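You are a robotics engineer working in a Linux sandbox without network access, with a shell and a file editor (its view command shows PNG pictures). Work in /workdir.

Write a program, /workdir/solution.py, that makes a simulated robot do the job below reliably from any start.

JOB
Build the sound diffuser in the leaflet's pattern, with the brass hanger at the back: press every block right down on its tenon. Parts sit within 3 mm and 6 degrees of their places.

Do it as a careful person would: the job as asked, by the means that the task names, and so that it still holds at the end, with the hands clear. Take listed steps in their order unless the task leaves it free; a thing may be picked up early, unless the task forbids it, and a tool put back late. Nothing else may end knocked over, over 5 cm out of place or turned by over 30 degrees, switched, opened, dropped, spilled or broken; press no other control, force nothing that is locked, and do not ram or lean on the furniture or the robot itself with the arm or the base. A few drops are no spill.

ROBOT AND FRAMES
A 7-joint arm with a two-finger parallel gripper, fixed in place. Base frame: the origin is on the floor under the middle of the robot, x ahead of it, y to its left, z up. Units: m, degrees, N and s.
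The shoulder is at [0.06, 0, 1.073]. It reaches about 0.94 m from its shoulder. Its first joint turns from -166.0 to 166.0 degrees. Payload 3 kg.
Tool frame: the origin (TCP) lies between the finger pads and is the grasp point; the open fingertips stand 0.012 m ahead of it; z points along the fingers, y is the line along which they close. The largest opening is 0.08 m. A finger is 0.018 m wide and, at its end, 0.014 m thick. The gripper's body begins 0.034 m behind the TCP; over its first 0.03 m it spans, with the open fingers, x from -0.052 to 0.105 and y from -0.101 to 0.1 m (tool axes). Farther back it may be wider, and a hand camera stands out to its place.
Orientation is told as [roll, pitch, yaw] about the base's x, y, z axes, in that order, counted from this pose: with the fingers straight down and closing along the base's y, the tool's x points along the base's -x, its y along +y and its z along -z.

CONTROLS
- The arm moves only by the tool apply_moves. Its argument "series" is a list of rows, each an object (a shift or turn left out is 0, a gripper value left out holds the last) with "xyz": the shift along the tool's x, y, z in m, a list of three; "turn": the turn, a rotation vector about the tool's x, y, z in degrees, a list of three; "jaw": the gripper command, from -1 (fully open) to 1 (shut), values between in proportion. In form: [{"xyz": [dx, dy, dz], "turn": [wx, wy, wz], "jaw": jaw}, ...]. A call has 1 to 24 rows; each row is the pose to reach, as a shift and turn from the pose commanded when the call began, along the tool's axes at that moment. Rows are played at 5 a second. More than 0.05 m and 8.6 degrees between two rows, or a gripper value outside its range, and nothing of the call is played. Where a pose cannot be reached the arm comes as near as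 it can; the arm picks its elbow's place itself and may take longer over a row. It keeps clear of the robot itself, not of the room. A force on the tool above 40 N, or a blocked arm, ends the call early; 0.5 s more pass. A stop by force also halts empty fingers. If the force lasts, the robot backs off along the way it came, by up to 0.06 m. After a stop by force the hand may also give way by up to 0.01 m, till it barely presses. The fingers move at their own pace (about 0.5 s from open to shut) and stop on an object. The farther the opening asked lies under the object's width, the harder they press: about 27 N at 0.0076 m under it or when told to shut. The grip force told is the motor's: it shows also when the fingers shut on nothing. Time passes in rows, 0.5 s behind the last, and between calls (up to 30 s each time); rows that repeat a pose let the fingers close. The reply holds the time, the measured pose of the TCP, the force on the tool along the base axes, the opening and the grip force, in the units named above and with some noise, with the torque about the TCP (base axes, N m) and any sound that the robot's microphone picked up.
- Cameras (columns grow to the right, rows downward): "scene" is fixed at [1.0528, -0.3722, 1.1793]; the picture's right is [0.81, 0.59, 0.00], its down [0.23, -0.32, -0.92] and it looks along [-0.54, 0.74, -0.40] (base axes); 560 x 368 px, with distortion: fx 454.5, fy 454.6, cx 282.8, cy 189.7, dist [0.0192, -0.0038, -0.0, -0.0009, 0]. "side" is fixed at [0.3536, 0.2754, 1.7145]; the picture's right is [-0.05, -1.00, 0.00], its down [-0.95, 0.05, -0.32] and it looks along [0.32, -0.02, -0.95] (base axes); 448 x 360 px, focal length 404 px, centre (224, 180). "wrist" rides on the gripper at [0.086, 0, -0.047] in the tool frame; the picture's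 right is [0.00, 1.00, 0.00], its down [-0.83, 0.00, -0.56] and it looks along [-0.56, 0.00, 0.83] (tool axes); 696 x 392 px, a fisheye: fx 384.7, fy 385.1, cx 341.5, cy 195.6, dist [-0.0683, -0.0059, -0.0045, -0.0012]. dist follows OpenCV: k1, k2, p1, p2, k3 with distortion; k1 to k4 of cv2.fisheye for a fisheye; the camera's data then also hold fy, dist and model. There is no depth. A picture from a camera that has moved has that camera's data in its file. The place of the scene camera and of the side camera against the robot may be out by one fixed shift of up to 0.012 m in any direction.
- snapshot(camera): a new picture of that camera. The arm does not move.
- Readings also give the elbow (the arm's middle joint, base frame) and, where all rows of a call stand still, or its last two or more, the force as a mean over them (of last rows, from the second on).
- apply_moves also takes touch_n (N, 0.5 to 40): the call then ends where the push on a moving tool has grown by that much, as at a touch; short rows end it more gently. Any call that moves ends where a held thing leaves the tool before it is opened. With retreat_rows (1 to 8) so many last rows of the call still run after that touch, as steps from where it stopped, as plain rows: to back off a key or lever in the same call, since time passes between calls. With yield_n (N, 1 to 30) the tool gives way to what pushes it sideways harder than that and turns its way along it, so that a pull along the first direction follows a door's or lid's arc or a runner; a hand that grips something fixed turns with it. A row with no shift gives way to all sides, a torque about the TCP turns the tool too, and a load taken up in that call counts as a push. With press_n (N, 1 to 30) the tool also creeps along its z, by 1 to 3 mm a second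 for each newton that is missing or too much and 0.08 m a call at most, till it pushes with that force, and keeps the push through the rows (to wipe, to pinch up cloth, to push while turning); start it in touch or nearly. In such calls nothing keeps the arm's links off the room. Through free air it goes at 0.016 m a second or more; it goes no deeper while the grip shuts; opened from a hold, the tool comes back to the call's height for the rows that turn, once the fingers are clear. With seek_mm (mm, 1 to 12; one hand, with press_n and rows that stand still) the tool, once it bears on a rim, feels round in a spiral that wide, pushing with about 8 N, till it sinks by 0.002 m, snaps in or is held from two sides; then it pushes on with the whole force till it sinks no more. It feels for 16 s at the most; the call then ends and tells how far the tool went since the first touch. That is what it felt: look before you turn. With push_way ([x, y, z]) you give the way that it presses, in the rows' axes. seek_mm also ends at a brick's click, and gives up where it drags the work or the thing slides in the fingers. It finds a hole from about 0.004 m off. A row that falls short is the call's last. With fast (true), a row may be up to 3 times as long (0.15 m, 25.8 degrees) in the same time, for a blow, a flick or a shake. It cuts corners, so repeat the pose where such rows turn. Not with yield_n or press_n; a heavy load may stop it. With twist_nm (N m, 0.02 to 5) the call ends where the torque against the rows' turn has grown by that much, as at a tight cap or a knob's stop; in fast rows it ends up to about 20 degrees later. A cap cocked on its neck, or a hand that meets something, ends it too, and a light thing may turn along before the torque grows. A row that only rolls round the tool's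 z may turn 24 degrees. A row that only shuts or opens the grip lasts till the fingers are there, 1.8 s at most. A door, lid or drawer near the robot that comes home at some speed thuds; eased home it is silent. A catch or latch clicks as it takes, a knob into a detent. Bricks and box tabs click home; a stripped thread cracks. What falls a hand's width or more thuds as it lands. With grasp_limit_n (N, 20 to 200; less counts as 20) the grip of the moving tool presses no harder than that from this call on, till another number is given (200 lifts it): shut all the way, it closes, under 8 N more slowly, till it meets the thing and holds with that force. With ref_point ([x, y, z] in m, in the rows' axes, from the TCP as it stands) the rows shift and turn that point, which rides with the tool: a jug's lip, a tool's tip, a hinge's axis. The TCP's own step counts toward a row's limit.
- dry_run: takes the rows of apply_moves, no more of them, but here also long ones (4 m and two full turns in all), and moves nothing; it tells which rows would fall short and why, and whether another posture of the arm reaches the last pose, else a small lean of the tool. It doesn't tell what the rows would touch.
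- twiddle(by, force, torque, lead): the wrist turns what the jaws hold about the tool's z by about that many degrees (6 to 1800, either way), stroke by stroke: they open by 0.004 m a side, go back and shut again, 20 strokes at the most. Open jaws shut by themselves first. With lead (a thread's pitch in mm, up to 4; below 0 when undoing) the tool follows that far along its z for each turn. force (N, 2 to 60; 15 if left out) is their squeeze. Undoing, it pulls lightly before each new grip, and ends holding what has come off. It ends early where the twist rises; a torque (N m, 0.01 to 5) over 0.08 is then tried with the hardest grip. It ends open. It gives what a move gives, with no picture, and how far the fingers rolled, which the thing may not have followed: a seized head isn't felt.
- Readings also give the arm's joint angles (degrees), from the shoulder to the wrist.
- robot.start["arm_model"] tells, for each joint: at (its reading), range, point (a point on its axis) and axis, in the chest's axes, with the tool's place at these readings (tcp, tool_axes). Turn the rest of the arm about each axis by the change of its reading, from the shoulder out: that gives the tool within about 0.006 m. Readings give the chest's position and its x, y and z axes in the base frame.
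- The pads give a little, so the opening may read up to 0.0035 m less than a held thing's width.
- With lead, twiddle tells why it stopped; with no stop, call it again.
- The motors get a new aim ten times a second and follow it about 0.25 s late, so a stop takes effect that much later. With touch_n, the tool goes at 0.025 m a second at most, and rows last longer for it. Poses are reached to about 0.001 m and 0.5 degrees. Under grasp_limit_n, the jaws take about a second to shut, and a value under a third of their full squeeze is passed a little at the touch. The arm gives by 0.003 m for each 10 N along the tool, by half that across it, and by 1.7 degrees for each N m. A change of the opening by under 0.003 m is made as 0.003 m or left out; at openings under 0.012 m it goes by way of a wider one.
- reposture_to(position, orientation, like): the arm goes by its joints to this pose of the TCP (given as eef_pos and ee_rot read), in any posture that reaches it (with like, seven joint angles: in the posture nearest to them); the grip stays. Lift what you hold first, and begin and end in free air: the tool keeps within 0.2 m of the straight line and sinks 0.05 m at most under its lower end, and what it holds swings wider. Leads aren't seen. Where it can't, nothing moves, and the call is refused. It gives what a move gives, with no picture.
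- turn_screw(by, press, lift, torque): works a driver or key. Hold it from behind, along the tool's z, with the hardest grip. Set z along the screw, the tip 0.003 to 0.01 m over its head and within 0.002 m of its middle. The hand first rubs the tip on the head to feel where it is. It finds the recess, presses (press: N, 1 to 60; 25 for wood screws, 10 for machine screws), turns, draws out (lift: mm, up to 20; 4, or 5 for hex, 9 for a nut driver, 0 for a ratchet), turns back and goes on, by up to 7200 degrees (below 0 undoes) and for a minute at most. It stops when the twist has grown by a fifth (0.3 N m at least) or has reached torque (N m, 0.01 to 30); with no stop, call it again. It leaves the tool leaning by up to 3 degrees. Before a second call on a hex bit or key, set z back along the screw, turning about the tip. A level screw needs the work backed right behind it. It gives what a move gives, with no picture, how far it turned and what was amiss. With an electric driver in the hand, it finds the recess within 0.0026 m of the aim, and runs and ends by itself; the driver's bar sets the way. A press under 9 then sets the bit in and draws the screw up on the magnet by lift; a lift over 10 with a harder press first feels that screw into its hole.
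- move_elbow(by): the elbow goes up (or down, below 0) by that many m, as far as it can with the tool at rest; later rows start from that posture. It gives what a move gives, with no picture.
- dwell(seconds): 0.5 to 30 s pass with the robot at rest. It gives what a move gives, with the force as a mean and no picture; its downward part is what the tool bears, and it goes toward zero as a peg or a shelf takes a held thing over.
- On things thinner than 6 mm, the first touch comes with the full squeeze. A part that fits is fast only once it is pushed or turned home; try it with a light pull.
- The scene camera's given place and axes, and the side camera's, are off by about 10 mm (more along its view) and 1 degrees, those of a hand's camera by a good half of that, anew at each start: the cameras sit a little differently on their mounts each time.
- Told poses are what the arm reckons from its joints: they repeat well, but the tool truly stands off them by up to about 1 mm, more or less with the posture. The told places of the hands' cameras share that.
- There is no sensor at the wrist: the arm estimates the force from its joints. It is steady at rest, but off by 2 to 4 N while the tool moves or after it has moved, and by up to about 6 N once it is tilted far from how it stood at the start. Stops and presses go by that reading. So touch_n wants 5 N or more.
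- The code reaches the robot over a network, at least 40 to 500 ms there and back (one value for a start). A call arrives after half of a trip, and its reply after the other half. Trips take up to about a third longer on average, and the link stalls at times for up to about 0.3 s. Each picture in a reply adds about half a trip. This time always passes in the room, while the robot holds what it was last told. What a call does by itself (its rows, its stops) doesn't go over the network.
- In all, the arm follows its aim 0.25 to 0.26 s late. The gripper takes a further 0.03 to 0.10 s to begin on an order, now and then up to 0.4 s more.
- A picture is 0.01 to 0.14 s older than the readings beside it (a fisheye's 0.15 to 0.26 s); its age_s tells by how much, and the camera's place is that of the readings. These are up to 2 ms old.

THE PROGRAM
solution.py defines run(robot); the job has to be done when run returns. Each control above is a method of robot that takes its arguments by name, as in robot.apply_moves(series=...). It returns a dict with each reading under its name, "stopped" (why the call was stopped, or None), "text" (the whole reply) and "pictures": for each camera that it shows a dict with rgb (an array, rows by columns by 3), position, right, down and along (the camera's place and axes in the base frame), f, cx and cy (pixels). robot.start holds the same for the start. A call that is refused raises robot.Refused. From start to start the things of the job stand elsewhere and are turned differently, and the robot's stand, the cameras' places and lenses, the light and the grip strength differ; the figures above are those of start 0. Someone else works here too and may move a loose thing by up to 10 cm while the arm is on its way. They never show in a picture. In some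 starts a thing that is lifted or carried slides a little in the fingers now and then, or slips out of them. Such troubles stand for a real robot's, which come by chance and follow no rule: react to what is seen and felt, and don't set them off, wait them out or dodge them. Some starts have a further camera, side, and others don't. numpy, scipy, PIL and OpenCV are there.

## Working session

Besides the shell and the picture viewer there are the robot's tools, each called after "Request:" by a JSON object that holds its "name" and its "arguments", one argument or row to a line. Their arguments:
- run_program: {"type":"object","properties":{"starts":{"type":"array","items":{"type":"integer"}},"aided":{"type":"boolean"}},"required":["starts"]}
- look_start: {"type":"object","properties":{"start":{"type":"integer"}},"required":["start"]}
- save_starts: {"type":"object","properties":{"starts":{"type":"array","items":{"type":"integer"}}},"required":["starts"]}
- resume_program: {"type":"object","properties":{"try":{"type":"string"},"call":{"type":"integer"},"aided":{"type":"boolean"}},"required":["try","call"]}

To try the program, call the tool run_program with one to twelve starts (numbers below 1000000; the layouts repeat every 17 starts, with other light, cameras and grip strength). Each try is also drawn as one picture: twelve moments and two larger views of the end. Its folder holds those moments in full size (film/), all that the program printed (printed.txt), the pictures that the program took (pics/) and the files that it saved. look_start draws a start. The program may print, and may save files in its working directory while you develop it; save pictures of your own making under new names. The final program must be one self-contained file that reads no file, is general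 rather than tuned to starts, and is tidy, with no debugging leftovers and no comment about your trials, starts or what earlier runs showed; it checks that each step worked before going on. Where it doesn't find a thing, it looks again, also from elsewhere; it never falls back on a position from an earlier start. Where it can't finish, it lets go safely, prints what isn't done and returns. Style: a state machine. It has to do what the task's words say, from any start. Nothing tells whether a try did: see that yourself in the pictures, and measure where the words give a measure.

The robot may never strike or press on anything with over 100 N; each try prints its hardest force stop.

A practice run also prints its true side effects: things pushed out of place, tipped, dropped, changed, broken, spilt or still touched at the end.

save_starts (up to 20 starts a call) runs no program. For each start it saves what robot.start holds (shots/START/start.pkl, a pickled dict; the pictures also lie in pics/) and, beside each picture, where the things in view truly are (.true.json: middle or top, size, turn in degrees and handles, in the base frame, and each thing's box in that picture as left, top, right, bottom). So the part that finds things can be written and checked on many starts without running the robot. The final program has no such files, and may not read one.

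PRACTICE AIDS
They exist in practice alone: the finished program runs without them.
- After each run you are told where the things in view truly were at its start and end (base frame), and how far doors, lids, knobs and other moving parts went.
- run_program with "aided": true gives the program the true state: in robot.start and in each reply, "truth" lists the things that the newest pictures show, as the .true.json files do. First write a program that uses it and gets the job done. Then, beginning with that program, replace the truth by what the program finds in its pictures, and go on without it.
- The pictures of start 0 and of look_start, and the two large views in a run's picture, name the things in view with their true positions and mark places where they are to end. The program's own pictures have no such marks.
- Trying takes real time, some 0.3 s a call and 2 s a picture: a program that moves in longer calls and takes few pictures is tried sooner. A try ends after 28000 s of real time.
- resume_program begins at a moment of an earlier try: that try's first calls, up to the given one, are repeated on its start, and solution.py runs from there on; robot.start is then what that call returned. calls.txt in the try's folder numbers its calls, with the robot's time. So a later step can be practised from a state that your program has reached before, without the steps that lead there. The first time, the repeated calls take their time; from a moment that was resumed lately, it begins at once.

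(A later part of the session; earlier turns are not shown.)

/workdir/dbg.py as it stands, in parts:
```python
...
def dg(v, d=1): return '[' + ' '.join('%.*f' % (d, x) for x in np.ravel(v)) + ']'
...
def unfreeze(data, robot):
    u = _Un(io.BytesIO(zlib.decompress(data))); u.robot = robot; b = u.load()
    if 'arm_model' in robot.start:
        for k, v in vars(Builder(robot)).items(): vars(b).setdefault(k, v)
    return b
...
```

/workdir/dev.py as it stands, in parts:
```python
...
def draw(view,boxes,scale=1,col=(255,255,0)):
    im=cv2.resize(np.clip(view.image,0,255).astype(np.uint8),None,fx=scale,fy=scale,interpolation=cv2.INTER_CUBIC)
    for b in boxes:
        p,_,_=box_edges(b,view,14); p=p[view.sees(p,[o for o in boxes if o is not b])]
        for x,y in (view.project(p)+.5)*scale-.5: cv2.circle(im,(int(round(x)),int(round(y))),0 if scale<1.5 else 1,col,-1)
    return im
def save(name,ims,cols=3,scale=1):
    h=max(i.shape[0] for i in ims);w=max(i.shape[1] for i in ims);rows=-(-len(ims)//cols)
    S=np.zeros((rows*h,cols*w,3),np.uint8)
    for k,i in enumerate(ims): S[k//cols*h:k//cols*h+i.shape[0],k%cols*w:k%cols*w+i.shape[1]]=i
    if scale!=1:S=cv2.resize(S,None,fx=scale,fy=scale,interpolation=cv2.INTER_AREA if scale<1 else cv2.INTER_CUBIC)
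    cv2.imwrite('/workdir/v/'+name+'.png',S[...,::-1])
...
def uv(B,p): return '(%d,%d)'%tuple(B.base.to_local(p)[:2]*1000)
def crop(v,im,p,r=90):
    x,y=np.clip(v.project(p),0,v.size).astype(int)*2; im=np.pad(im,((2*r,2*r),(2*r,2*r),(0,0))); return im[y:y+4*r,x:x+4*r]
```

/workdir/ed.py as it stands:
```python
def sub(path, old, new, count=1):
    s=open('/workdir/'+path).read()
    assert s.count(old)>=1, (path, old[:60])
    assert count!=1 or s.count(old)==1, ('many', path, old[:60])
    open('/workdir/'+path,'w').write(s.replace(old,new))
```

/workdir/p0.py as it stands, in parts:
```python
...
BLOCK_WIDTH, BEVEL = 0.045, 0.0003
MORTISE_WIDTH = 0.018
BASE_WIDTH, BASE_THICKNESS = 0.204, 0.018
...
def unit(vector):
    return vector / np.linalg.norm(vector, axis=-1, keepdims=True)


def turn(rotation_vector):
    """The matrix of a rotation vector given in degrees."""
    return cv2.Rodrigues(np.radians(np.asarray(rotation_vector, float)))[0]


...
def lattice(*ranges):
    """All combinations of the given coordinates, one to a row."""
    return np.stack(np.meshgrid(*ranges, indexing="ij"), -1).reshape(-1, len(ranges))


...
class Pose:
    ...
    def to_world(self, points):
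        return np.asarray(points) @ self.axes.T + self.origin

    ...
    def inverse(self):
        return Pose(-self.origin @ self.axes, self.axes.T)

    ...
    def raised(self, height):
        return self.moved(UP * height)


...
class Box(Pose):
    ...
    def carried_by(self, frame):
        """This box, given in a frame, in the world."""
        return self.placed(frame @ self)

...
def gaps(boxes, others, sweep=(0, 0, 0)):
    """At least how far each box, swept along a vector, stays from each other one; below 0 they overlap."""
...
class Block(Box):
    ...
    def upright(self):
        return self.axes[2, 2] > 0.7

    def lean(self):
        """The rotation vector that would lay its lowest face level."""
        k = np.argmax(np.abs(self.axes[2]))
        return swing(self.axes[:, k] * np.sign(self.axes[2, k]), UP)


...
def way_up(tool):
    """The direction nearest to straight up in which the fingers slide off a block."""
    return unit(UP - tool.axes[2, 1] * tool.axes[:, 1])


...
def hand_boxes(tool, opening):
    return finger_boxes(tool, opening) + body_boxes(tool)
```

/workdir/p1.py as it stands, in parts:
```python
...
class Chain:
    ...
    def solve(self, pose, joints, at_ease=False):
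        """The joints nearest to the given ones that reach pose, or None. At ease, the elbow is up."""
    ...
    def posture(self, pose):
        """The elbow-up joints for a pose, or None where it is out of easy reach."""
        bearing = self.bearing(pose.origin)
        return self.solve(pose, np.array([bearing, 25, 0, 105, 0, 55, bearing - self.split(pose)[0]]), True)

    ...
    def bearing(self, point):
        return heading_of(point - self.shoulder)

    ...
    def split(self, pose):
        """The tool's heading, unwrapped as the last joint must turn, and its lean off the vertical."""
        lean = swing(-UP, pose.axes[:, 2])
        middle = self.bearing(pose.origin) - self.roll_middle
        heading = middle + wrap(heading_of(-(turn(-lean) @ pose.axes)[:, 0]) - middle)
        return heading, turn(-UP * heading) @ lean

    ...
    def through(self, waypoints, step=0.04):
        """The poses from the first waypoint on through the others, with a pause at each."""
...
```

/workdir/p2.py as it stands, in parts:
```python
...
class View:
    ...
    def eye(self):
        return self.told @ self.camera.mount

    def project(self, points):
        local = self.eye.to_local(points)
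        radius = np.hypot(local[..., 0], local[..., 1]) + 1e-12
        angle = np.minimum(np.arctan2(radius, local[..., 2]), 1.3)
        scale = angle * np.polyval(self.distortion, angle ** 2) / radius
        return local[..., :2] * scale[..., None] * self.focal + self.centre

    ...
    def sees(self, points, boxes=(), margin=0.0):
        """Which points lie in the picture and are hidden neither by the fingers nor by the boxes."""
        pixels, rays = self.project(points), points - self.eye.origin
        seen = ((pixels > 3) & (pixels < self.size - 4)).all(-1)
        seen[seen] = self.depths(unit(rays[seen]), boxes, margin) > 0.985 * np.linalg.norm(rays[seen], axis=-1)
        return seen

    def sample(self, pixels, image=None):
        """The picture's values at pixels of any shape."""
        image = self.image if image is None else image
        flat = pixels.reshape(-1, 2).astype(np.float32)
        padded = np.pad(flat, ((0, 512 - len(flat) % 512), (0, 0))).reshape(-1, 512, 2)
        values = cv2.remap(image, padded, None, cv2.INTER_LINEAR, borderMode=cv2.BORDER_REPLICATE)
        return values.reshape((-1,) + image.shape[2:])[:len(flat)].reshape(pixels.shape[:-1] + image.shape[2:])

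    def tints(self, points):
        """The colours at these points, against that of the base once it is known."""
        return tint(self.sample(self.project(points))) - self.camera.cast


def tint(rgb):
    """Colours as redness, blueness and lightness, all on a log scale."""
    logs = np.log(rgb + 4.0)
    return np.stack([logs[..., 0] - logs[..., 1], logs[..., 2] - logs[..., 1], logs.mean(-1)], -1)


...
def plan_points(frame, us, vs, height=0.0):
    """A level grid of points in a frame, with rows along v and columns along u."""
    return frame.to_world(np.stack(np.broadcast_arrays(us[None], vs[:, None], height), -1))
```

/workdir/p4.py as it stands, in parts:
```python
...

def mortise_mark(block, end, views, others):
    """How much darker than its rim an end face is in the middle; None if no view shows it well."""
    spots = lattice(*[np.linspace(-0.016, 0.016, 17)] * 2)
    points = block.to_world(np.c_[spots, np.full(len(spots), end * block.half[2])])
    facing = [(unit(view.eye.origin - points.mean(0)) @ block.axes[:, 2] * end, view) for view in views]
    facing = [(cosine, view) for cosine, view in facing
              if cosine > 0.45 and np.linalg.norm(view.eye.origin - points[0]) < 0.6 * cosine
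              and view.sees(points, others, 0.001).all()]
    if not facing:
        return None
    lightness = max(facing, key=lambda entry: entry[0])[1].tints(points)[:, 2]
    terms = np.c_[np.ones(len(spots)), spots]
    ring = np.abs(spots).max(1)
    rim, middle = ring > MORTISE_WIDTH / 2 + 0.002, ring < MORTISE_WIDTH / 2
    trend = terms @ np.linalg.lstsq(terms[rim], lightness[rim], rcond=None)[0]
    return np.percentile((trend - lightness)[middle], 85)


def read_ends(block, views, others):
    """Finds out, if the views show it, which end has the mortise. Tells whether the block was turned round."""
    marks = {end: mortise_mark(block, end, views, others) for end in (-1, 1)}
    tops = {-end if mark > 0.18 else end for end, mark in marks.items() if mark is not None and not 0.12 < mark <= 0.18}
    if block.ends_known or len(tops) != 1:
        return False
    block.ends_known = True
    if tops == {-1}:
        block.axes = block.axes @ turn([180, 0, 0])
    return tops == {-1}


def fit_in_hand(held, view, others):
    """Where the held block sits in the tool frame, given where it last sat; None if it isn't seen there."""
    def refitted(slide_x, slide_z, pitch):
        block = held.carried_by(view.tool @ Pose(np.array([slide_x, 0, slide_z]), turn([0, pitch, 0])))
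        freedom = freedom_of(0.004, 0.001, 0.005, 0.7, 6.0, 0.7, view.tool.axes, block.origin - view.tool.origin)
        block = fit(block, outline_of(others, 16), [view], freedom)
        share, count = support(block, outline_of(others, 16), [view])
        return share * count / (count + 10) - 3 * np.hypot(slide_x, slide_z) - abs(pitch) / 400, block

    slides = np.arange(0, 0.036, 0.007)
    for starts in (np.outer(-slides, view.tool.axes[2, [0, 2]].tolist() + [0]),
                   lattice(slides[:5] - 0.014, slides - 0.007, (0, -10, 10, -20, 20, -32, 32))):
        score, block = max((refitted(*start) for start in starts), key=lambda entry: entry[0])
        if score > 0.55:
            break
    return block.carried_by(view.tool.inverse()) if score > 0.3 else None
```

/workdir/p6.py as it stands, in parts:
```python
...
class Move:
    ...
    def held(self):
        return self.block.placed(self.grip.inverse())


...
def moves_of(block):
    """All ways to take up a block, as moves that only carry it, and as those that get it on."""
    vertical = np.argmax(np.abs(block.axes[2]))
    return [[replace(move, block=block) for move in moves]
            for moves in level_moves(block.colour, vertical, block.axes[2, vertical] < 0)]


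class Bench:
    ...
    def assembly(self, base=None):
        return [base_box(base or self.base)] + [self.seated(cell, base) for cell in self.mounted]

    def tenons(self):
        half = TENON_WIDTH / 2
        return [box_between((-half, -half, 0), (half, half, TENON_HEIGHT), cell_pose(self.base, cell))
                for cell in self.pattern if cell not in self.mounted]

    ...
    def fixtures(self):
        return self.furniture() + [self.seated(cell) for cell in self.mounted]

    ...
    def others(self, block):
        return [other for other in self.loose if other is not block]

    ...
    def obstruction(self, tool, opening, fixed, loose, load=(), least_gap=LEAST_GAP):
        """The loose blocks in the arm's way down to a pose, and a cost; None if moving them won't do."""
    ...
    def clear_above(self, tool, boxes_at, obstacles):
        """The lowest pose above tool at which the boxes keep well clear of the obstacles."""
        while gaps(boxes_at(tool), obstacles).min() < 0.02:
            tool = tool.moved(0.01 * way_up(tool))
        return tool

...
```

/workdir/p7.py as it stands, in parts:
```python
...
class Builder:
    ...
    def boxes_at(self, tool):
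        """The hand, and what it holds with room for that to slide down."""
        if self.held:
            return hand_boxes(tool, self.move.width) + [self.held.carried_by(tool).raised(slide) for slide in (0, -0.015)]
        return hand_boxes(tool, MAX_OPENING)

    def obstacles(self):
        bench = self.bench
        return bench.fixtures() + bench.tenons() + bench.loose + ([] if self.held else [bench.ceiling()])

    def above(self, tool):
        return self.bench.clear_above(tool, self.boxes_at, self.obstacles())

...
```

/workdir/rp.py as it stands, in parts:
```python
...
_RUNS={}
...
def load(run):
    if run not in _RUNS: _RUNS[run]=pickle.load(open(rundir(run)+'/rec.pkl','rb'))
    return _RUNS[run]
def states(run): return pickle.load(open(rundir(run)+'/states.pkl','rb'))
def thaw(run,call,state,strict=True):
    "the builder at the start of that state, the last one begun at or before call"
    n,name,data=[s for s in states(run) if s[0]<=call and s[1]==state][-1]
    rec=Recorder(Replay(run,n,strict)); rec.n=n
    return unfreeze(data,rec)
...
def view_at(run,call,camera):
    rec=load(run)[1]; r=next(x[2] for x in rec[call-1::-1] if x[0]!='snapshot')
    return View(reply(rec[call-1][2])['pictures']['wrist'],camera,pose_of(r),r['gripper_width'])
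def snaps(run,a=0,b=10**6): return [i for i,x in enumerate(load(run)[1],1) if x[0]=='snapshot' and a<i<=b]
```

```bash
cd /workdir; cat > t_dbg.py <<'E'
exec(open('/workdir/rp.py').read())
def why(b,end):
    B=b.bench; ch=b.chain; start=b.arm.aim
    print('start',uv(B,start.origin),start.origin,ch.split(start),'q',b.arm.joints); print('end',uv(B,end.origin),end.origin,ch.split(end),'posture',ch.posture(end), 'bearing',ch.bearing(end.origin),'roll mid',ch.roll_middle, ch.low,ch.high)
    lowest=max(B.clear_above(p,b.boxes_at,b.obstacles()).origin[2] for p in (start,end))
    across=[p.raised(lowest-p.origin[2]) for p in (start,end)]
    q=b.arm.joints; lo,hi=ch.low,ch.high; ch.low,ch.high=lo-99,hi+99
    for p in ch.through([start]+across+[end])[::2]:
        s=ch.solve(p,q); q=q if s is None else s
        print(None if s is None else dg(s,0), '' if s is None or ((s>lo)&(s<hi)).all() else 'LIMIT', '%.3f'%gaps(b.boxes_at(p),b.obstacles()).min())
    ch.low,ch.high=lo,hi
b=thaw('017_start0',26,'approach'); m=b.move; why(b,b.above(m.tool))
b=thaw('017_start11',222,'carry'); why(b,b.above(b.target@b.held.inverse()))
E
OMP_NUM_THREADS=1 python3 t_dbg.py; grep -n "" runs/017_start0/log.txt | sed -n 33,46p | cut -c1-150
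```

```text
start (-222,-13) [0.4871 0.4774 0.9934] (np.float64(115.10889723080214), array([-0.075 ,  2.1999,  0.    ])) q [ 34.5  21.1  15.9 102.3  -9.2  58.3 -60.9]
end (322,-79) [0.8253 0.0445 0.8968] (np.float64(132.6394925734324), array([ -0.0409, -11.7324,   0.    ])) posture [   1.1419   60.7238    0.001    47.8208    8.9447   79.3561 -133.7552] bearing 3.3284350712530637 roll mid -45.0 [-162.  -97. -162.   36. -162.    2. -207.] [162.  97. 162. 172. 162. 177. 117.]
[31 20 15 104 -8 57 -67]  0.031
[25 19 14 106 -5 56 -78]  0.038
[18 20 13 104 -2 56 -90]  0.058
[13 23 11 100 1 59 -101]  0.053
[8 28 10 92 2 63 -111]  0.076
[3 35 9 79 3 70 -120]  0.126
[-1 47 8 58 3 81 -127]  0.126
[-2 62 7 31 2 94 -130] LIMIT 0.126
[-2 60 7 45 3 83 -131]  0.061
[-2 61 7 48 3 79 -132]  0.029
start (464,-138) [ 0.7753 -0.1358  0.8194] (np.float64(-105.55286889100505), array([ 0.0774, 55.1157,  0.    ])) q [-28.9  59.2  10.   71.8  50.3  69.   54.8]
end (451,-144) [ 0.7619 -0.1313  0.8048] (np.float64(14.895560483728204), array([  0.1448, -34.9836,   0.    ])) posture [ -7.6159  44.8021  -0.0037  98.9936  75.5185  13.2355 -93.8549] bearing -10.583540550176348 roll mid -45.0 [-162.  -97. -162.   36. -162.    2. -207.] [162.  97. 162. 172. 162. 177. 117.]
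[-27 61 8 68 45 72 56]  0.024
[-23 63 5 60 35 78 54]  0.021
[-19 64 2 55 27 81 50]  0.019
[-15 62 -0 57 20 78 43]  0.018
[-12 58 -3 64 14 71 35]  0.018
[-9 53 -4 74 8 60 26]  0.019
[-7 48 -4 84 4 47 18]  0.022
[-8 45 -3 94 1 33 9]  0.018
[-12 43 1 101 1 19 -4]  0.021
[-22 43 12 106 1 7 -20]  0.024
[-39 48 29 108 -2 -1 -37] LIMIT 0.028
[-39 50 29 107 -2 -2 -38] LIMIT 0.025
33:    NO ROUTE
34:    NO ROUTE
35:    SETBACK 5 at line approach1722
36:APPROACH>SEARCH #73 2s q[17 62 -15 74] 
37:SEARCH>PLAN #84 18s q[18 58 -16 75] lacking [] o[166 -80 34] c[-166 -0 23] t[166 80 10] c[-166 -80 22] b[166 0 -3] o[244 -80 35] c[-244 -80 22] o[-
38:PLAN>APPROACH #84 2s q[18 58 -16 75] MOUNT black [323 -80 -2] h132 p-11 cost0.8
39:    NO ROUTE
40:    NO ROUTE
41:    NO ROUTE
42:    SETBACK 6 at line approach1722
43:APPROACH>SEARCH #84 1s q[18 58 -16 75] 
44:SEARCH>PLAN #95 18s q[14 67 -13 72] lacking [] o[166 -80 34] c[-166 -0 23] t[166 80 10] c[-166 -80 22] b[166 0 -3] o[244 -80 35] c[-244 -80 22] o[-
45:PLAN>APPROACH #95 3s q[14 67 -13 72] PARK orange [166 -80 34] h-46 p0 cost0.0
46:APPROACH>GRASP #98 7s q[0 98 0 49] 
```

```bash
cd /workdir; grep -n -B26 -A12 "SETBACK 6 " runs/017_start6/log.txt | cut -c1-190; grep -n "o_\|orange" runs/017_start6/log.txt | sed -n 1,40p | grep -o "^[0-9]*:[A-Z>_]* #[0-9]*\|o[_?]*\[[^]]*\][L0-9]*\|[A-Z]* orange_* \[[^]]*\]" | tr '\n' ' ' | cut -c1-2500
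```

```text
292-PRESS>PLAN #690 7s q[-4 118 2 42] 
293-PLAN>APPROACH #690 1s q[-4 118 2 42] PREPARE orange_ [399 -121 26] h45 p-45 cost1.0
294-APPROACH>GRASP #694 4s q[16 103 59 37] 
295-GRASP>CARRY #699 4s q[17 96 61 31] 
296-    hand [21.3 -0.1 29.0] d[-0.0 -0.1 -0.2] rot[-0.5 -0.3 0.2] ev0.71
297-CARRY>SET_DOWN #703 10s q[-10 64 -32 80] to None [310 -70 5]
298-    hand [22.3 -0.3 30.0] d[1.1 -0.1 1.0] rot[-0.0 0.1 0.1] ev0.71
299-     call 707 apply_moves {'touch_n': 6} z0.7753 F [-1.8 -2.1 4.1] w0.0448 stopped in row 5: touch
300-SET_DOWN>PLAN #709 11s q[-10 66 -32 84] 
301-PLAN>APPROACH #709 0s q[-10 66 -32 84] PREPARE orange_ [310 -70 5] h-105 p44 cost1.0
302-APPROACH>GRASP #713 6s q[-10 93 58 67] 
303-GRASP>CARRY #717 7s q[-7 89 65 59] 
304-    hand [21.6 -0.2 29.3] d[0.8 -0.2 0.2] rot[-0.1 0.1 0.3] ev0.72
305-CARRY>SET_DOWN #722 18s q[18 71 26 79] to None [310 -70 34]
306-    hand [21.6 -0.4 29.4] d[-0.0 -0.2 0.2] rot[-0.0 -0.0 -0.1] ev0.70
307-     call 726 apply_moves {'touch_n': 6} z0.8359 F [3.7 2.2 2.0] w0.0450 stopped in row 6: touch
308-SET_DOWN>PLAN #728 12s q[20 71 26 81] 
309-PLAN>APPROACH #728 0s q[20 71 26 81] MOUNT orange [310 -70 34] h14 p0 cost0.5
310-APPROACH>GRASP #731 4s q[-12 92 8 53] 
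311-GRASP>CARRY #735 6s q[-10 92 9 46] 
312-    hand [-0.4 -0.0 42.4] d[-0.1 -0.0 -0.8] rot[-0.4 0.5 -0.1] ev0.77
313-CARRY>INSERT #738 11s q[-1 109 0 56] to (1, 2) [24 24 52]
314-    hand [-0.4 -0.3 42.5] d[-0.0 -0.2 0.2] rot[-0.0 0.0 0.2] ev0.77
315-    base d[0.6 0.0] yaw0.11 sup0.88
316-     call 742 apply_moves {'touch_n': 12} z0.8748 F [0.5 -0.6 2.8] w0.0450 stopped in row 11: touch
317-     call 743 apply_moves {'press_n': 14, 'seek_mm': 4} z0.8743 F [4.5 3.1 8.0] w0.0450 
318:    SETBACK 6 at line insert1818
319-INSERT>CARRY #743 55s q[-2 114 1 38] 
320-    hand [-0.5 -0.4 41.6] d[-0.1 -0.1 -0.9] rot[0.4 -0.3 -0.1] ev0.78
321-CARRY>INSERT #746 6s q[-1 110 0 56] to (1, 2) [24 24 52]
322-    hand [-0.4 -0.4 41.7] d[0.1 -0.0 0.1] rot[0.0 0.0 0.0] ev0.78
323-    base d[-0.1 0.1] yaw0.01 sup0.86
324-    hand [-0.5 -0.4 41.7] d[-0.0 -0.0 -0.0] rot[0.0 -0.0 0.0] ev0.78
325-    base d[0.0 -0.0] yaw0.01 sup0.87
326-     call 752 apply_moves {'touch_n': 12} z0.8742 F [1.3 1.6 3.3] w0.0450 stopped in row 9: touch
327-     call 753 apply_moves {'press_n': 14, 'seek_mm': 4} z0.8738 F [6.2 9.7 8.5] w0.0450 
328-    SETBACK 7 at line insert1818
329-INSERT>CARRY #753 52s q[1 114 0 39] 
330-    hand [-1.1 -0.5 41.2] d[-0.7 -0.1 -0.5] rot[0.0 -0.8 -0.0] ev0.77
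52:PLAN>APPROACH #149 PARK orange [167 -79 35] 59:SEARCH>PLAN #203 o[245 -79 35] o[-244 80 35] o[-321 -0 35] o_[243 -95 140] 60:PLAN>APPROACH #203 PARK orange_ [243 -95 140] 139:PLAN>APPROACH #364 PARK orange [-322 0 35] 165:SEARCH>PLAN #430 o[243 -80 35] o[-244 80 35] o_[398 -121 26] o[-441 1 26] 184:SEARCH>PLAN #475 o[243 -80 35] o[-244 80 35] o_[398 -121 26] o[-441 1 26] 260:PLAN>APPROACH #627 MOUNT orange [-245 78 35] 271:PLAN>APPROACH #648 MOUNT orange [-441 -3 26] 282:PLAN>APPROACH #669 MOUNT orange [244 -80 35] 293:PLAN>APPROACH #690 PREPARE orange_ [399 -121 26] 301:PLAN>APPROACH #709 PREPARE orange_ [310 -70 5] 309:PLAN>APPROACH #728 MOUNT orange [310 -70 34] 335:PLAN>APPROACH #762 MOUNT orange [310 -70 35] 359:PLAN>APPROACH #794 MOUNT orange [309 -70 34] 383:PLAN>APPROACH #828 MOUNT orange [310 -71 34] 407:PLAN>APPROACH #860 MOUNT orange [310 -70 35] 431:PLAN>APPROACH #895 MOUNT orange [311 -72 35] 455:PLAN>APPROACH #927 MOUNT orange [311 -67 35] 479:PLAN>APPROACH #961 MOUNT orange [310 -70 34] 503:PLAN>APPROACH #993 PREPARE orange [310 -69 34] 511:PLAN>APPROACH #1009 PREPARE orange [310 -70 34] 519:PLAN>APPROACH #1025 MOUNT orange [310 -70 34] 543:PLAN>APPROACH #1059 MOUNT orange [308 -72 34] 567:PLAN>APPROACH #1096 MOUNT orange [310 -71 34] 591:PLAN>APPROACH #1131 PREPARE orange [311 -71 35] 599:PLAN>APPROACH #1150 MOUNT orange [310 -70 34] 623:PLAN>APPROACH #1182 MOUNT orange [311 -68 35] 
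```

```bash
cd /workdir; cat > t_dbg.py <<'E'
exec(open('/workdir/rp.py').read())
run='017_start6'
b=thaw(run,203,'plan'); B=b.bench; blk=[x for x in B.loose if x.origin[2]>.88][0]; print(blk.axes[2])
S=[s[0] for s in states(run) if s[1]=='search' and s[0]<203][-1]
ims=[]
for c in snaps(run,S,208):
    v=view_at(run,c,b.camera); m=[mortise_mark(blk,e,[v],B.assembly()+B.others(blk)) for e in (-1,1)]
    print(c,m,'%.2f'%np.linalg.norm(v.eye.origin-blk.origin))
    if any(x is not None for x in m): ims.append(crop(v,draw(v,[blk],2),blk.origin,80))
save('a',ims[:8],4,.8)
E
OMP_NUM_THREADS=1 python3 t_dbg.py
```

```text
[-0.0001  0.0001 -1.    ]
166 [np.float64(0.3306699218496287), None] 0.14
168 [None, None] 0.16
170 [None, None] 0.15
172 [None, None] 0.21
176 [None, None] 0.36
178 [np.float64(0.04616762558730217), None] 0.15
180 [None, None] 0.15
183 [None, None] 0.20
186 [None, None] 0.26
189 [None, None] 0.27
192 [None, None] 0.26
194 [None, None] 0.27
197 [None, None] 0.62
200 [None, None] 0.54
203 [None, None] 0.41
206 [np.float64(0.15922640071979485), None] 0.16
```

View /workdir/v/a.png

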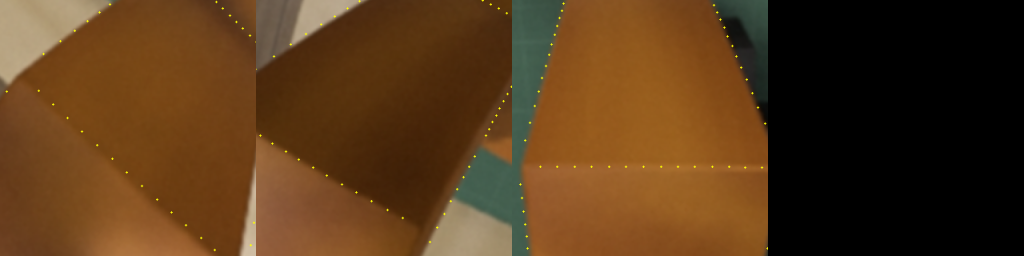

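```bash
cd /workdir; cat >> t_dbg.py <<'E'
save('a',[draw(view_at(run,c,b.camera),[blk]) for c in (166,206)],2,.8)
E
OMP_NUM_THREADS=1 python3 t_dbg.py >/dev/null
```

```text
(no output)
```

View /workdir/v/a.png

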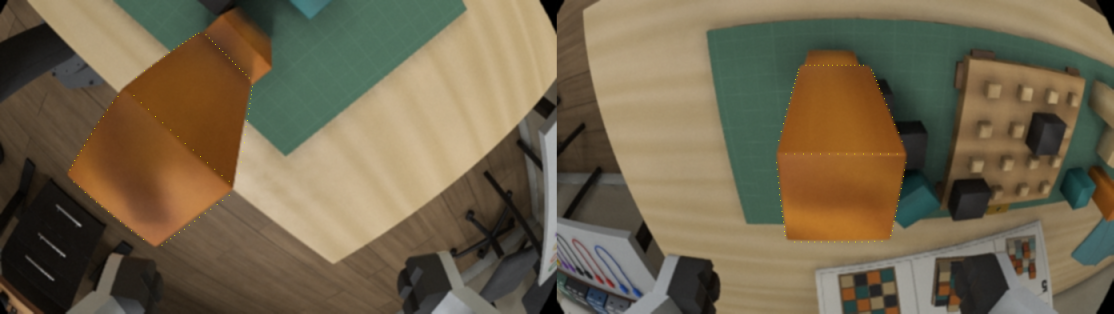

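```bash
cd /workdir; cat > t_ends.py <<'E'
exec(open('/workdir/rp.py').read())
_ECHO=False
class R: start={}
out=[]
spots=lattice(*[np.linspace(-.02,.02,41)]*2)
for d in sorted(sum([glob.glob(f'/workdir/runs/{p}_*') for p in sys.argv[2:]],[])):
    run=d.split('/')[-1]; S=states(run); rec=load(run)[1]
    for k,(n,name,data) in enumerate(S[:-1]):
        if name not in('survey','search','inspect','approach','carry'): continue
        a=unfreeze(S[k+1][2],R); B=a.bench
        for c in snaps(run,n,S[k+1][0]):
            v=view_at(run,c,a.camera); blocks=B.loose+([a.held.carried_by(v.tool)] if a.held else [])
            for blk in blocks:
                if not blk.ends_known or (run=='017_start6' and blk.colour=='orange' and c>160): continue
                if name in('approach','carry') and blk.upright() and not (blk is a.move.block if a.move else False) and blk is not blocks[-1]: continue
                for end in(-1,1):
                    others=B.assembly()+[x for x in blocks if x is not blk]
                    m=mortise_mark(blk,end,[v],others)
                    if m is None or (blk.upright() and name in('survey','search') and np.random.rand()<.8): continue
                    p=blk.to_world(np.c_[spots,np.full(len(spots),end*blk.half[2])]); e=v.eye.origin-p.mean(0)
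                    out.append(dict(run=run,call=c,state=name,colour=blk.colour,mortise=end<0,mark=m,dist=np.linalg.norm(e),cos=unit(e)@blk.axes[:,2]*end,rgb=v.sample(v.project(p)).reshape(41,41,3),lying=not blk.upright()))
    _RUNS.clear()
pickle.dump(out,open(sys.argv[1],'wb')); print(len(out),sum(o['mortise'] for o in out))
E
export OMP_NUM_THREADS=1; (python3 t_ends.py /tmp/ends1.pkl 015 & python3 t_ends.py /tmp/ends2.pkl 017 014; wait)
cat > t_dbg.py <<'E'
exec(open('/workdir/dev.py').read())
D=pickle.load(open('/tmp/ends1.pkl','rb'))+pickle.load(open('/tmp/ends2.pkl','rb'))
M=sorted([d for d in D if d['mortise']],key=lambda d:d['mark']); N=sorted([d for d in D if not d['mortise']],key=lambda d:-d['mark'])
print(np.round([d['mark'] for d in M[:32]],2)); print(np.round([d['mark'] for d in N[:32]],2))
f=lambda d:np.pad(cv2.resize(np.uint8(np.clip(d['rgb']*140/d['rgb'].max(-1).mean(),0,255)),(60,60)),((1,1),(1,1),(0,0)))
save('a',[f(d) for d in M[:32]+M[32::len(M)//32][:32]+N[:32]],16)
E
python3 t_dbg.py
```

```text
513 26
930 75
[0.2  0.28 0.38 0.38 0.39 0.41 0.43 0.44 0.45 0.49 0.49 0.5  0.53 0.56 0.58 0.58 0.58 0.63 0.67 0.67 0.68 0.73 0.73 0.74 0.76 0.79 0.8  0.81 0.81 0.82 0.83 0.85]
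[0.28 0.16 0.16 0.16 0.16 0.15 0.15 0.15 0.15 0.15 0.15 0.14 0.14 0.14 0.14 0.14 0.14 0.14 0.14 0.13 0.13 0.13 0.13 0.13 0.13 0.13 0.13 0.13 0.13 0.13 0.13 0.13]
```

View /workdir/v/a.png

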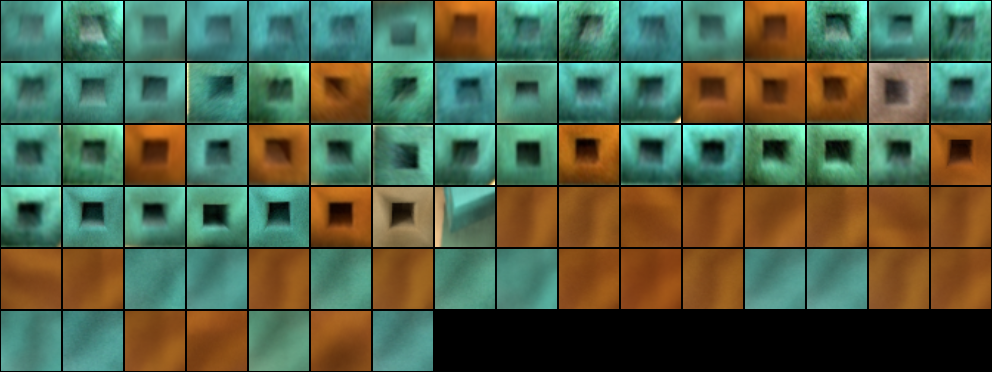

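```bash
cd /workdir; cat > t_dbg.py <<'E'
exec(open('/workdir/rp.py').read())
D=pickle.load(open('/tmp/ends1.pkl','rb'))+pickle.load(open('/tmp/ends2.pkl','rb'))
run='017_start6'; b=thaw(run,203,'plan'); blk=[x for x in b.bench.loose if x.origin[2]>.88][0]; v=view_at(run,166,b.camera)
spots=lattice(*[np.linspace(-.02,.02,41)]*2); p=blk.to_world(np.c_[spots,np.full(len(spots),-blk.half[2])])
D.append(dict(mortise=False,mark=.33,colour='orange',rgb=v.sample(v.project(p)).reshape(41,41,3),dist=.09,cos=.8,run='x',call=0))
def sides(d,a,b_,c,e,sh=3):
    L=tint(d['rgb'])[...,2].astype(np.float32); best=None
    off=np.arange(-20,21)
    along=np.abs(off)<=6
    k=(((off>=c)&(off<=e))/(e-c+1)-((off>=a)&(off<=b_))/(b_-a+1))[:,None]*along/along.sum()
    S=np.array([cv2.filter2D(L,-1,np.rot90(k,q).astype(np.float32).copy())[20-sh:21+sh,20-sh:21+sh] for q in range(4)])
    return S
def rep(name,f):
    x=np.array([f(d) for d in D]); m=np.array([d['mortise'] for d in D])
    print(name.ljust(22),'mort',np.round(np.sort(x[m])[:6],3),'plain',np.round(np.sort(x[~m])[::-1][:5],3),'bad %.3f'%x[-1])
    return x
rep('old',lambda d:d['mark'])
for prm in ((5,7,9,11),(6,7,9,10),(4,7,9,12),(5,6,10,11)):
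    rep(str(prm)+'mean',lambda d:sides(d,*prm).mean(0).max())
    rep(str(prm)+'2nd',lambda d:np.sort(sides(d,*prm),0)[1].max())
    rep(str(prm)+'minpair',lambda d:(lambda S:np.minimum(S[0]+S[2],S[1]+S[3]).max()/2)(sides(d,*prm)))
import collections; print(collections.Counter((d['colour'],d['mortise']) for d in D))
E
python3 t_dbg.py
```

```text
old                    mort [0.197 0.282 0.383 0.383 0.393 0.411] plain [0.33  0.28  0.164 0.161 0.161] bad 0.330
(5, 7, 9, 11)mean      mort [0.133 0.145 0.222 0.231 0.245 0.26 ] plain [0.131 0.117 0.083 0.065 0.063] bad 0.131
(5, 7, 9, 11)2nd       mort [0.013 0.12  0.162 0.174 0.192 0.216] plain [0.16  0.082 0.071 0.07  0.069] bad 0.160
(5, 7, 9, 11)minpair   mort [0.111 0.136 0.219 0.22  0.22  0.238] plain [0.094 0.066 0.056 0.047 0.047] bad 0.094
(6, 7, 9, 10)mean      mort [0.121 0.134 0.196 0.199 0.212 0.233] plain [0.099 0.092 0.07  0.052 0.05 ] bad 0.099
(6, 7, 9, 10)2nd       mort [0.034 0.109 0.123 0.165 0.179 0.182] plain [0.122 0.07  0.068 0.06  0.054] bad 0.122
(6, 7, 9, 10)minpair   mort [0.098 0.132 0.185 0.189 0.195 0.205] plain [0.072 0.071 0.056 0.039 0.038] bad 0.072
(4, 7, 9, 12)mean      mort [0.14  0.149 0.235 0.249 0.263 0.274] plain [0.159 0.139 0.085 0.076 0.075] bad 0.159
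(4, 7, 9, 12)2nd       mort [0.004 0.115 0.191 0.208 0.211 0.219] plain [0.19  0.092 0.086 0.086 0.085] bad 0.190
(4, 7, 9, 12)minpair   mort [0.12  0.132 0.232 0.232 0.241 0.258] plain [0.116 0.07  0.054 0.054 0.054] bad 0.116
(5, 6, 10, 11)mean     mort [0.151 0.168 0.26  0.273 0.292 0.298] plain [0.165 0.143 0.103 0.08  0.079] bad 0.165
(5, 6, 10, 11)2nd      mort [0.003 0.129 0.192 0.225 0.226 0.234] plain [0.2   0.093 0.089 0.088 0.085] bad 0.200
(5, 6, 10, 11)minpair  mort [0.137 0.166 0.254 0.258 0.264 0.28 ] plain [0.118 0.079 0.07  0.058 0.057] bad 0.118
Counter({('orange', False): 355, ('teal', False): 338, ('cream', False): 337, ('black', False): 313, ('teal', True): 73, ('orange', True): 23, ('cream', True): 4, ('black', True): 1})
```

```bash
cd /workdir; python3 - <<'E'
from ed import sub
s=open('/workdir/p4.py').read()
old=s[s.index('def mortise_mark('):s.index('def fit_in_hand(')]
sub('p4.py',old,'''def mortise_mark(block, end, views, others):
    """How sharply an end face darkens across the mortise's edges; None if no view shows it well."""
    span = np.arange(-16, 17) * 0.001
    points = plan_points(block, span, span, end * block.half[2])
    sights = [(view.eye.origin - points[16, 16], view) for view in views]
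    facing = [(unit(sight) @ block.axes[:, 2] * end, np.linalg.norm(sight), view) for sight, view in sights]
    facing = [(cosine, view) for cosine, distance, view in facing
              if cosine > 0.45 and distance < 0.6 * cosine and view.sees(points, others, 0.001).all()]
    if not facing:
        return None
    lightness = np.float32(max(facing, key=lambda entry: entry[0])[1].tints(points)[..., 2])
    beyond = np.abs(span) - MORTISE_WIDTH / 2
    step = np.outer(np.sign(beyond) * (np.abs(np.abs(beyond) - 0.0015) < 0.001), beyond < -0.0015)
    steps = [cv2.filter2D(lightness, -1, kernel / (step > 0).sum())[13:20, 13:20] for kernel in (step, step.T)]
    return np.min(steps, 0).max()


def read_ends(block, views, others):
    """Finds out, if the views show it, which end has the mortise. Tells whether the block was turned round."""
    marks = {end: mortise_mark(block, end, views, others) for end in (-1, 1)}
    tops = {-end if mark > 0.11 else end for end, mark in marks.items() if mark is not None and not 0.06 < mark <= 0.11}
    block.ends_known |= len(tops) == 1
    if tops == {-1}:
        block.axes = block.axes @ turn([180, 0, 0])
    return tops == {-1}


''')
sub('p0.py','MORTISE_WIDTH = 0.018','MORTISE_WIDTH = 0.016')
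E
cat > t_dbg.py <<'E'
exec(open('/workdir/rp.py').read())
D=pickle.load(open('/tmp/ends1.pkl','rb'))+pickle.load(open('/tmp/ends2.pkl','rb'))
print([(d['run'],d['call'],round(d['mark'],2)) for d in D if d['mortise'] and d['colour']=='black'])
run='017_start6'; b=thaw(run,203,'plan'); blk=[x for x in b.bench.loose if x.origin[2]>.88][0]
print([mortise_mark(blk,-1,[view_at(run,c,b.camera)],[]) for c in (166,178,206)])
run='017_start15'; b=thaw(run,10**6,'plan'); B=b.bench; blk=[x for x in B.loose if x.colour=='black'][0]
print(uv(B,blk.origin),blk.origin,blk.lean(),blk.axes,blk.ends_known,B.mounted)
fixed=B.fixtures()+B.tenons()
res=[]
for m in sum(moves_of(blk),[]):
    g=gaps(hand_boxes(m.tool,m.opening),fixed,B.RISE*way_up(m.tool)); res.append((g.min(),np.unravel_index(g.argmin(),g.shape),m))
for g,i,m in sorted(res,key=lambda r:-r[0])[:8]: print('%.1f'%(g*1000),i,len(B.fixtures()),m.purpose,m.cost,m.width,B.chain.split(m.tool),B.chain.posture(m.tool) is not None, B.obstruction(m.tool,m.opening,fixed,B.others(blk)))
c=snaps(run)[-40]; ims=[]
for c in snaps(run)[-32:]:
    v=view_at(run,c,b.camera)
    if np.linalg.norm(v.eye.origin-blk.origin)<.31 and v.sees(blk.origin[None])[0]: ims.append(crop(v,draw(v,[blk],2),blk.origin,70))
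save('a',ims[:4],4)
E
python3 t_dbg.py; tail -12 runs/017_start15/log.txt | cut -c1-130
```

```text
[('017_start11', 89, np.float64(0.83))]
[np.float32(0.07162001), np.float32(0.004728721), np.float32(0.0058705444)]
(69,63) [0.6423 0.2899 0.7899] [-5.1144 20.8675  0.    ] [[-0.4941 -0.7933 -0.3557]
 [ 0.8627 -0.4982 -0.0872]
 [-0.108  -0.35    0.9305]] True [(1, 0), (2, 1), (3, 2)]
5.2 (np.int64(3), np.int64(10)) 8 Purpose.PREPARE 3.0 0.045 (np.float64(30.928726347603927), array([ -6.3382, -20.529 ,   0.    ])) False None
5.2 (np.int64(0), np.int64(10)) 8 Purpose.PREPARE 3.0 0.045 (np.float64(210.9287263476039), array([ 6.3382, 20.529 ,  0.    ])) False None
-1.2 (np.int64(0), np.int64(10)) 8 Purpose.PREPARE 0.75 0.045 (np.float64(209.561883773982), array([ 6.2088, -4.3719,  0.    ])) True None
-1.2 (np.int64(3), np.int64(10)) 8 Purpose.PREPARE 0.75 0.045 (np.float64(29.56188377398196), array([-6.2088,  4.3719,  0.    ])) True None
-1.4 (np.int64(0), np.int64(14)) 8 Purpose.PREPARE 3.0 0.045 (np.float64(-59.071273652396044), array([20.529 , -6.3382,  0.    ])) False None
-1.4 (np.int64(3), np.int64(14)) 8 Purpose.PREPARE 3.0 0.045 (np.float64(120.92872634760396), array([-20.529 ,   6.3382,   0.    ])) False None
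-1.9 (np.int64(3), np.int64(10)) 8 Purpose.PREPARE 0.62 0.045 (np.float64(30.267249809301163), array([-6.2261, -8.5772,  0.    ])) True None
-1.9 (np.int64(0), np.int64(10)) 8 Purpose.PREPARE 0.62 0.045 (np.float64(210.26724980930118), array([6.2261, 8.5772, 0.    ])) True None
    base d[0.1 0.5] yaw0.09 sup0.93
    hand [-0.7 0.0 1.7] d[-0.1 -0.0 0.3] rot[-0.3 0.4 -0.3] ev0.60
    base d[0.2 -0.2] yaw-0.12 sup0.93
     call 162 apply_moves {'touch_n': 12} z0.7843 F [-0.4 0.9 5.3] w0.0448 
INSERT>PRESS #163 25s q[-9 135 13 18] 
     call 168 apply_moves {'touch_n': 22} z0.8086 F [0.4 1.5 2.4] w0.0000 stopped in row 18: touch heard: snap
PRESS>PLAN #169 11s q[-12 136 4 34] 
    SETBACK 4 at line plan1696
PLAN>SEARCH #169 0s q[-12 136 4 34] 
SEARCH>PLAN #199 46s q[23 124 -5 52] lacking [] c[-166 -1 23] c[-166 -81 23] o[244 -80 35] c[-244 -81 23] o[-244 79 35] c[-244 -1 
PLAN>GIVE_UP #199 0s q[23 124 -5 52] 
GIVE_UP>DONE #200 2s q[23 121 -3 58] 
```

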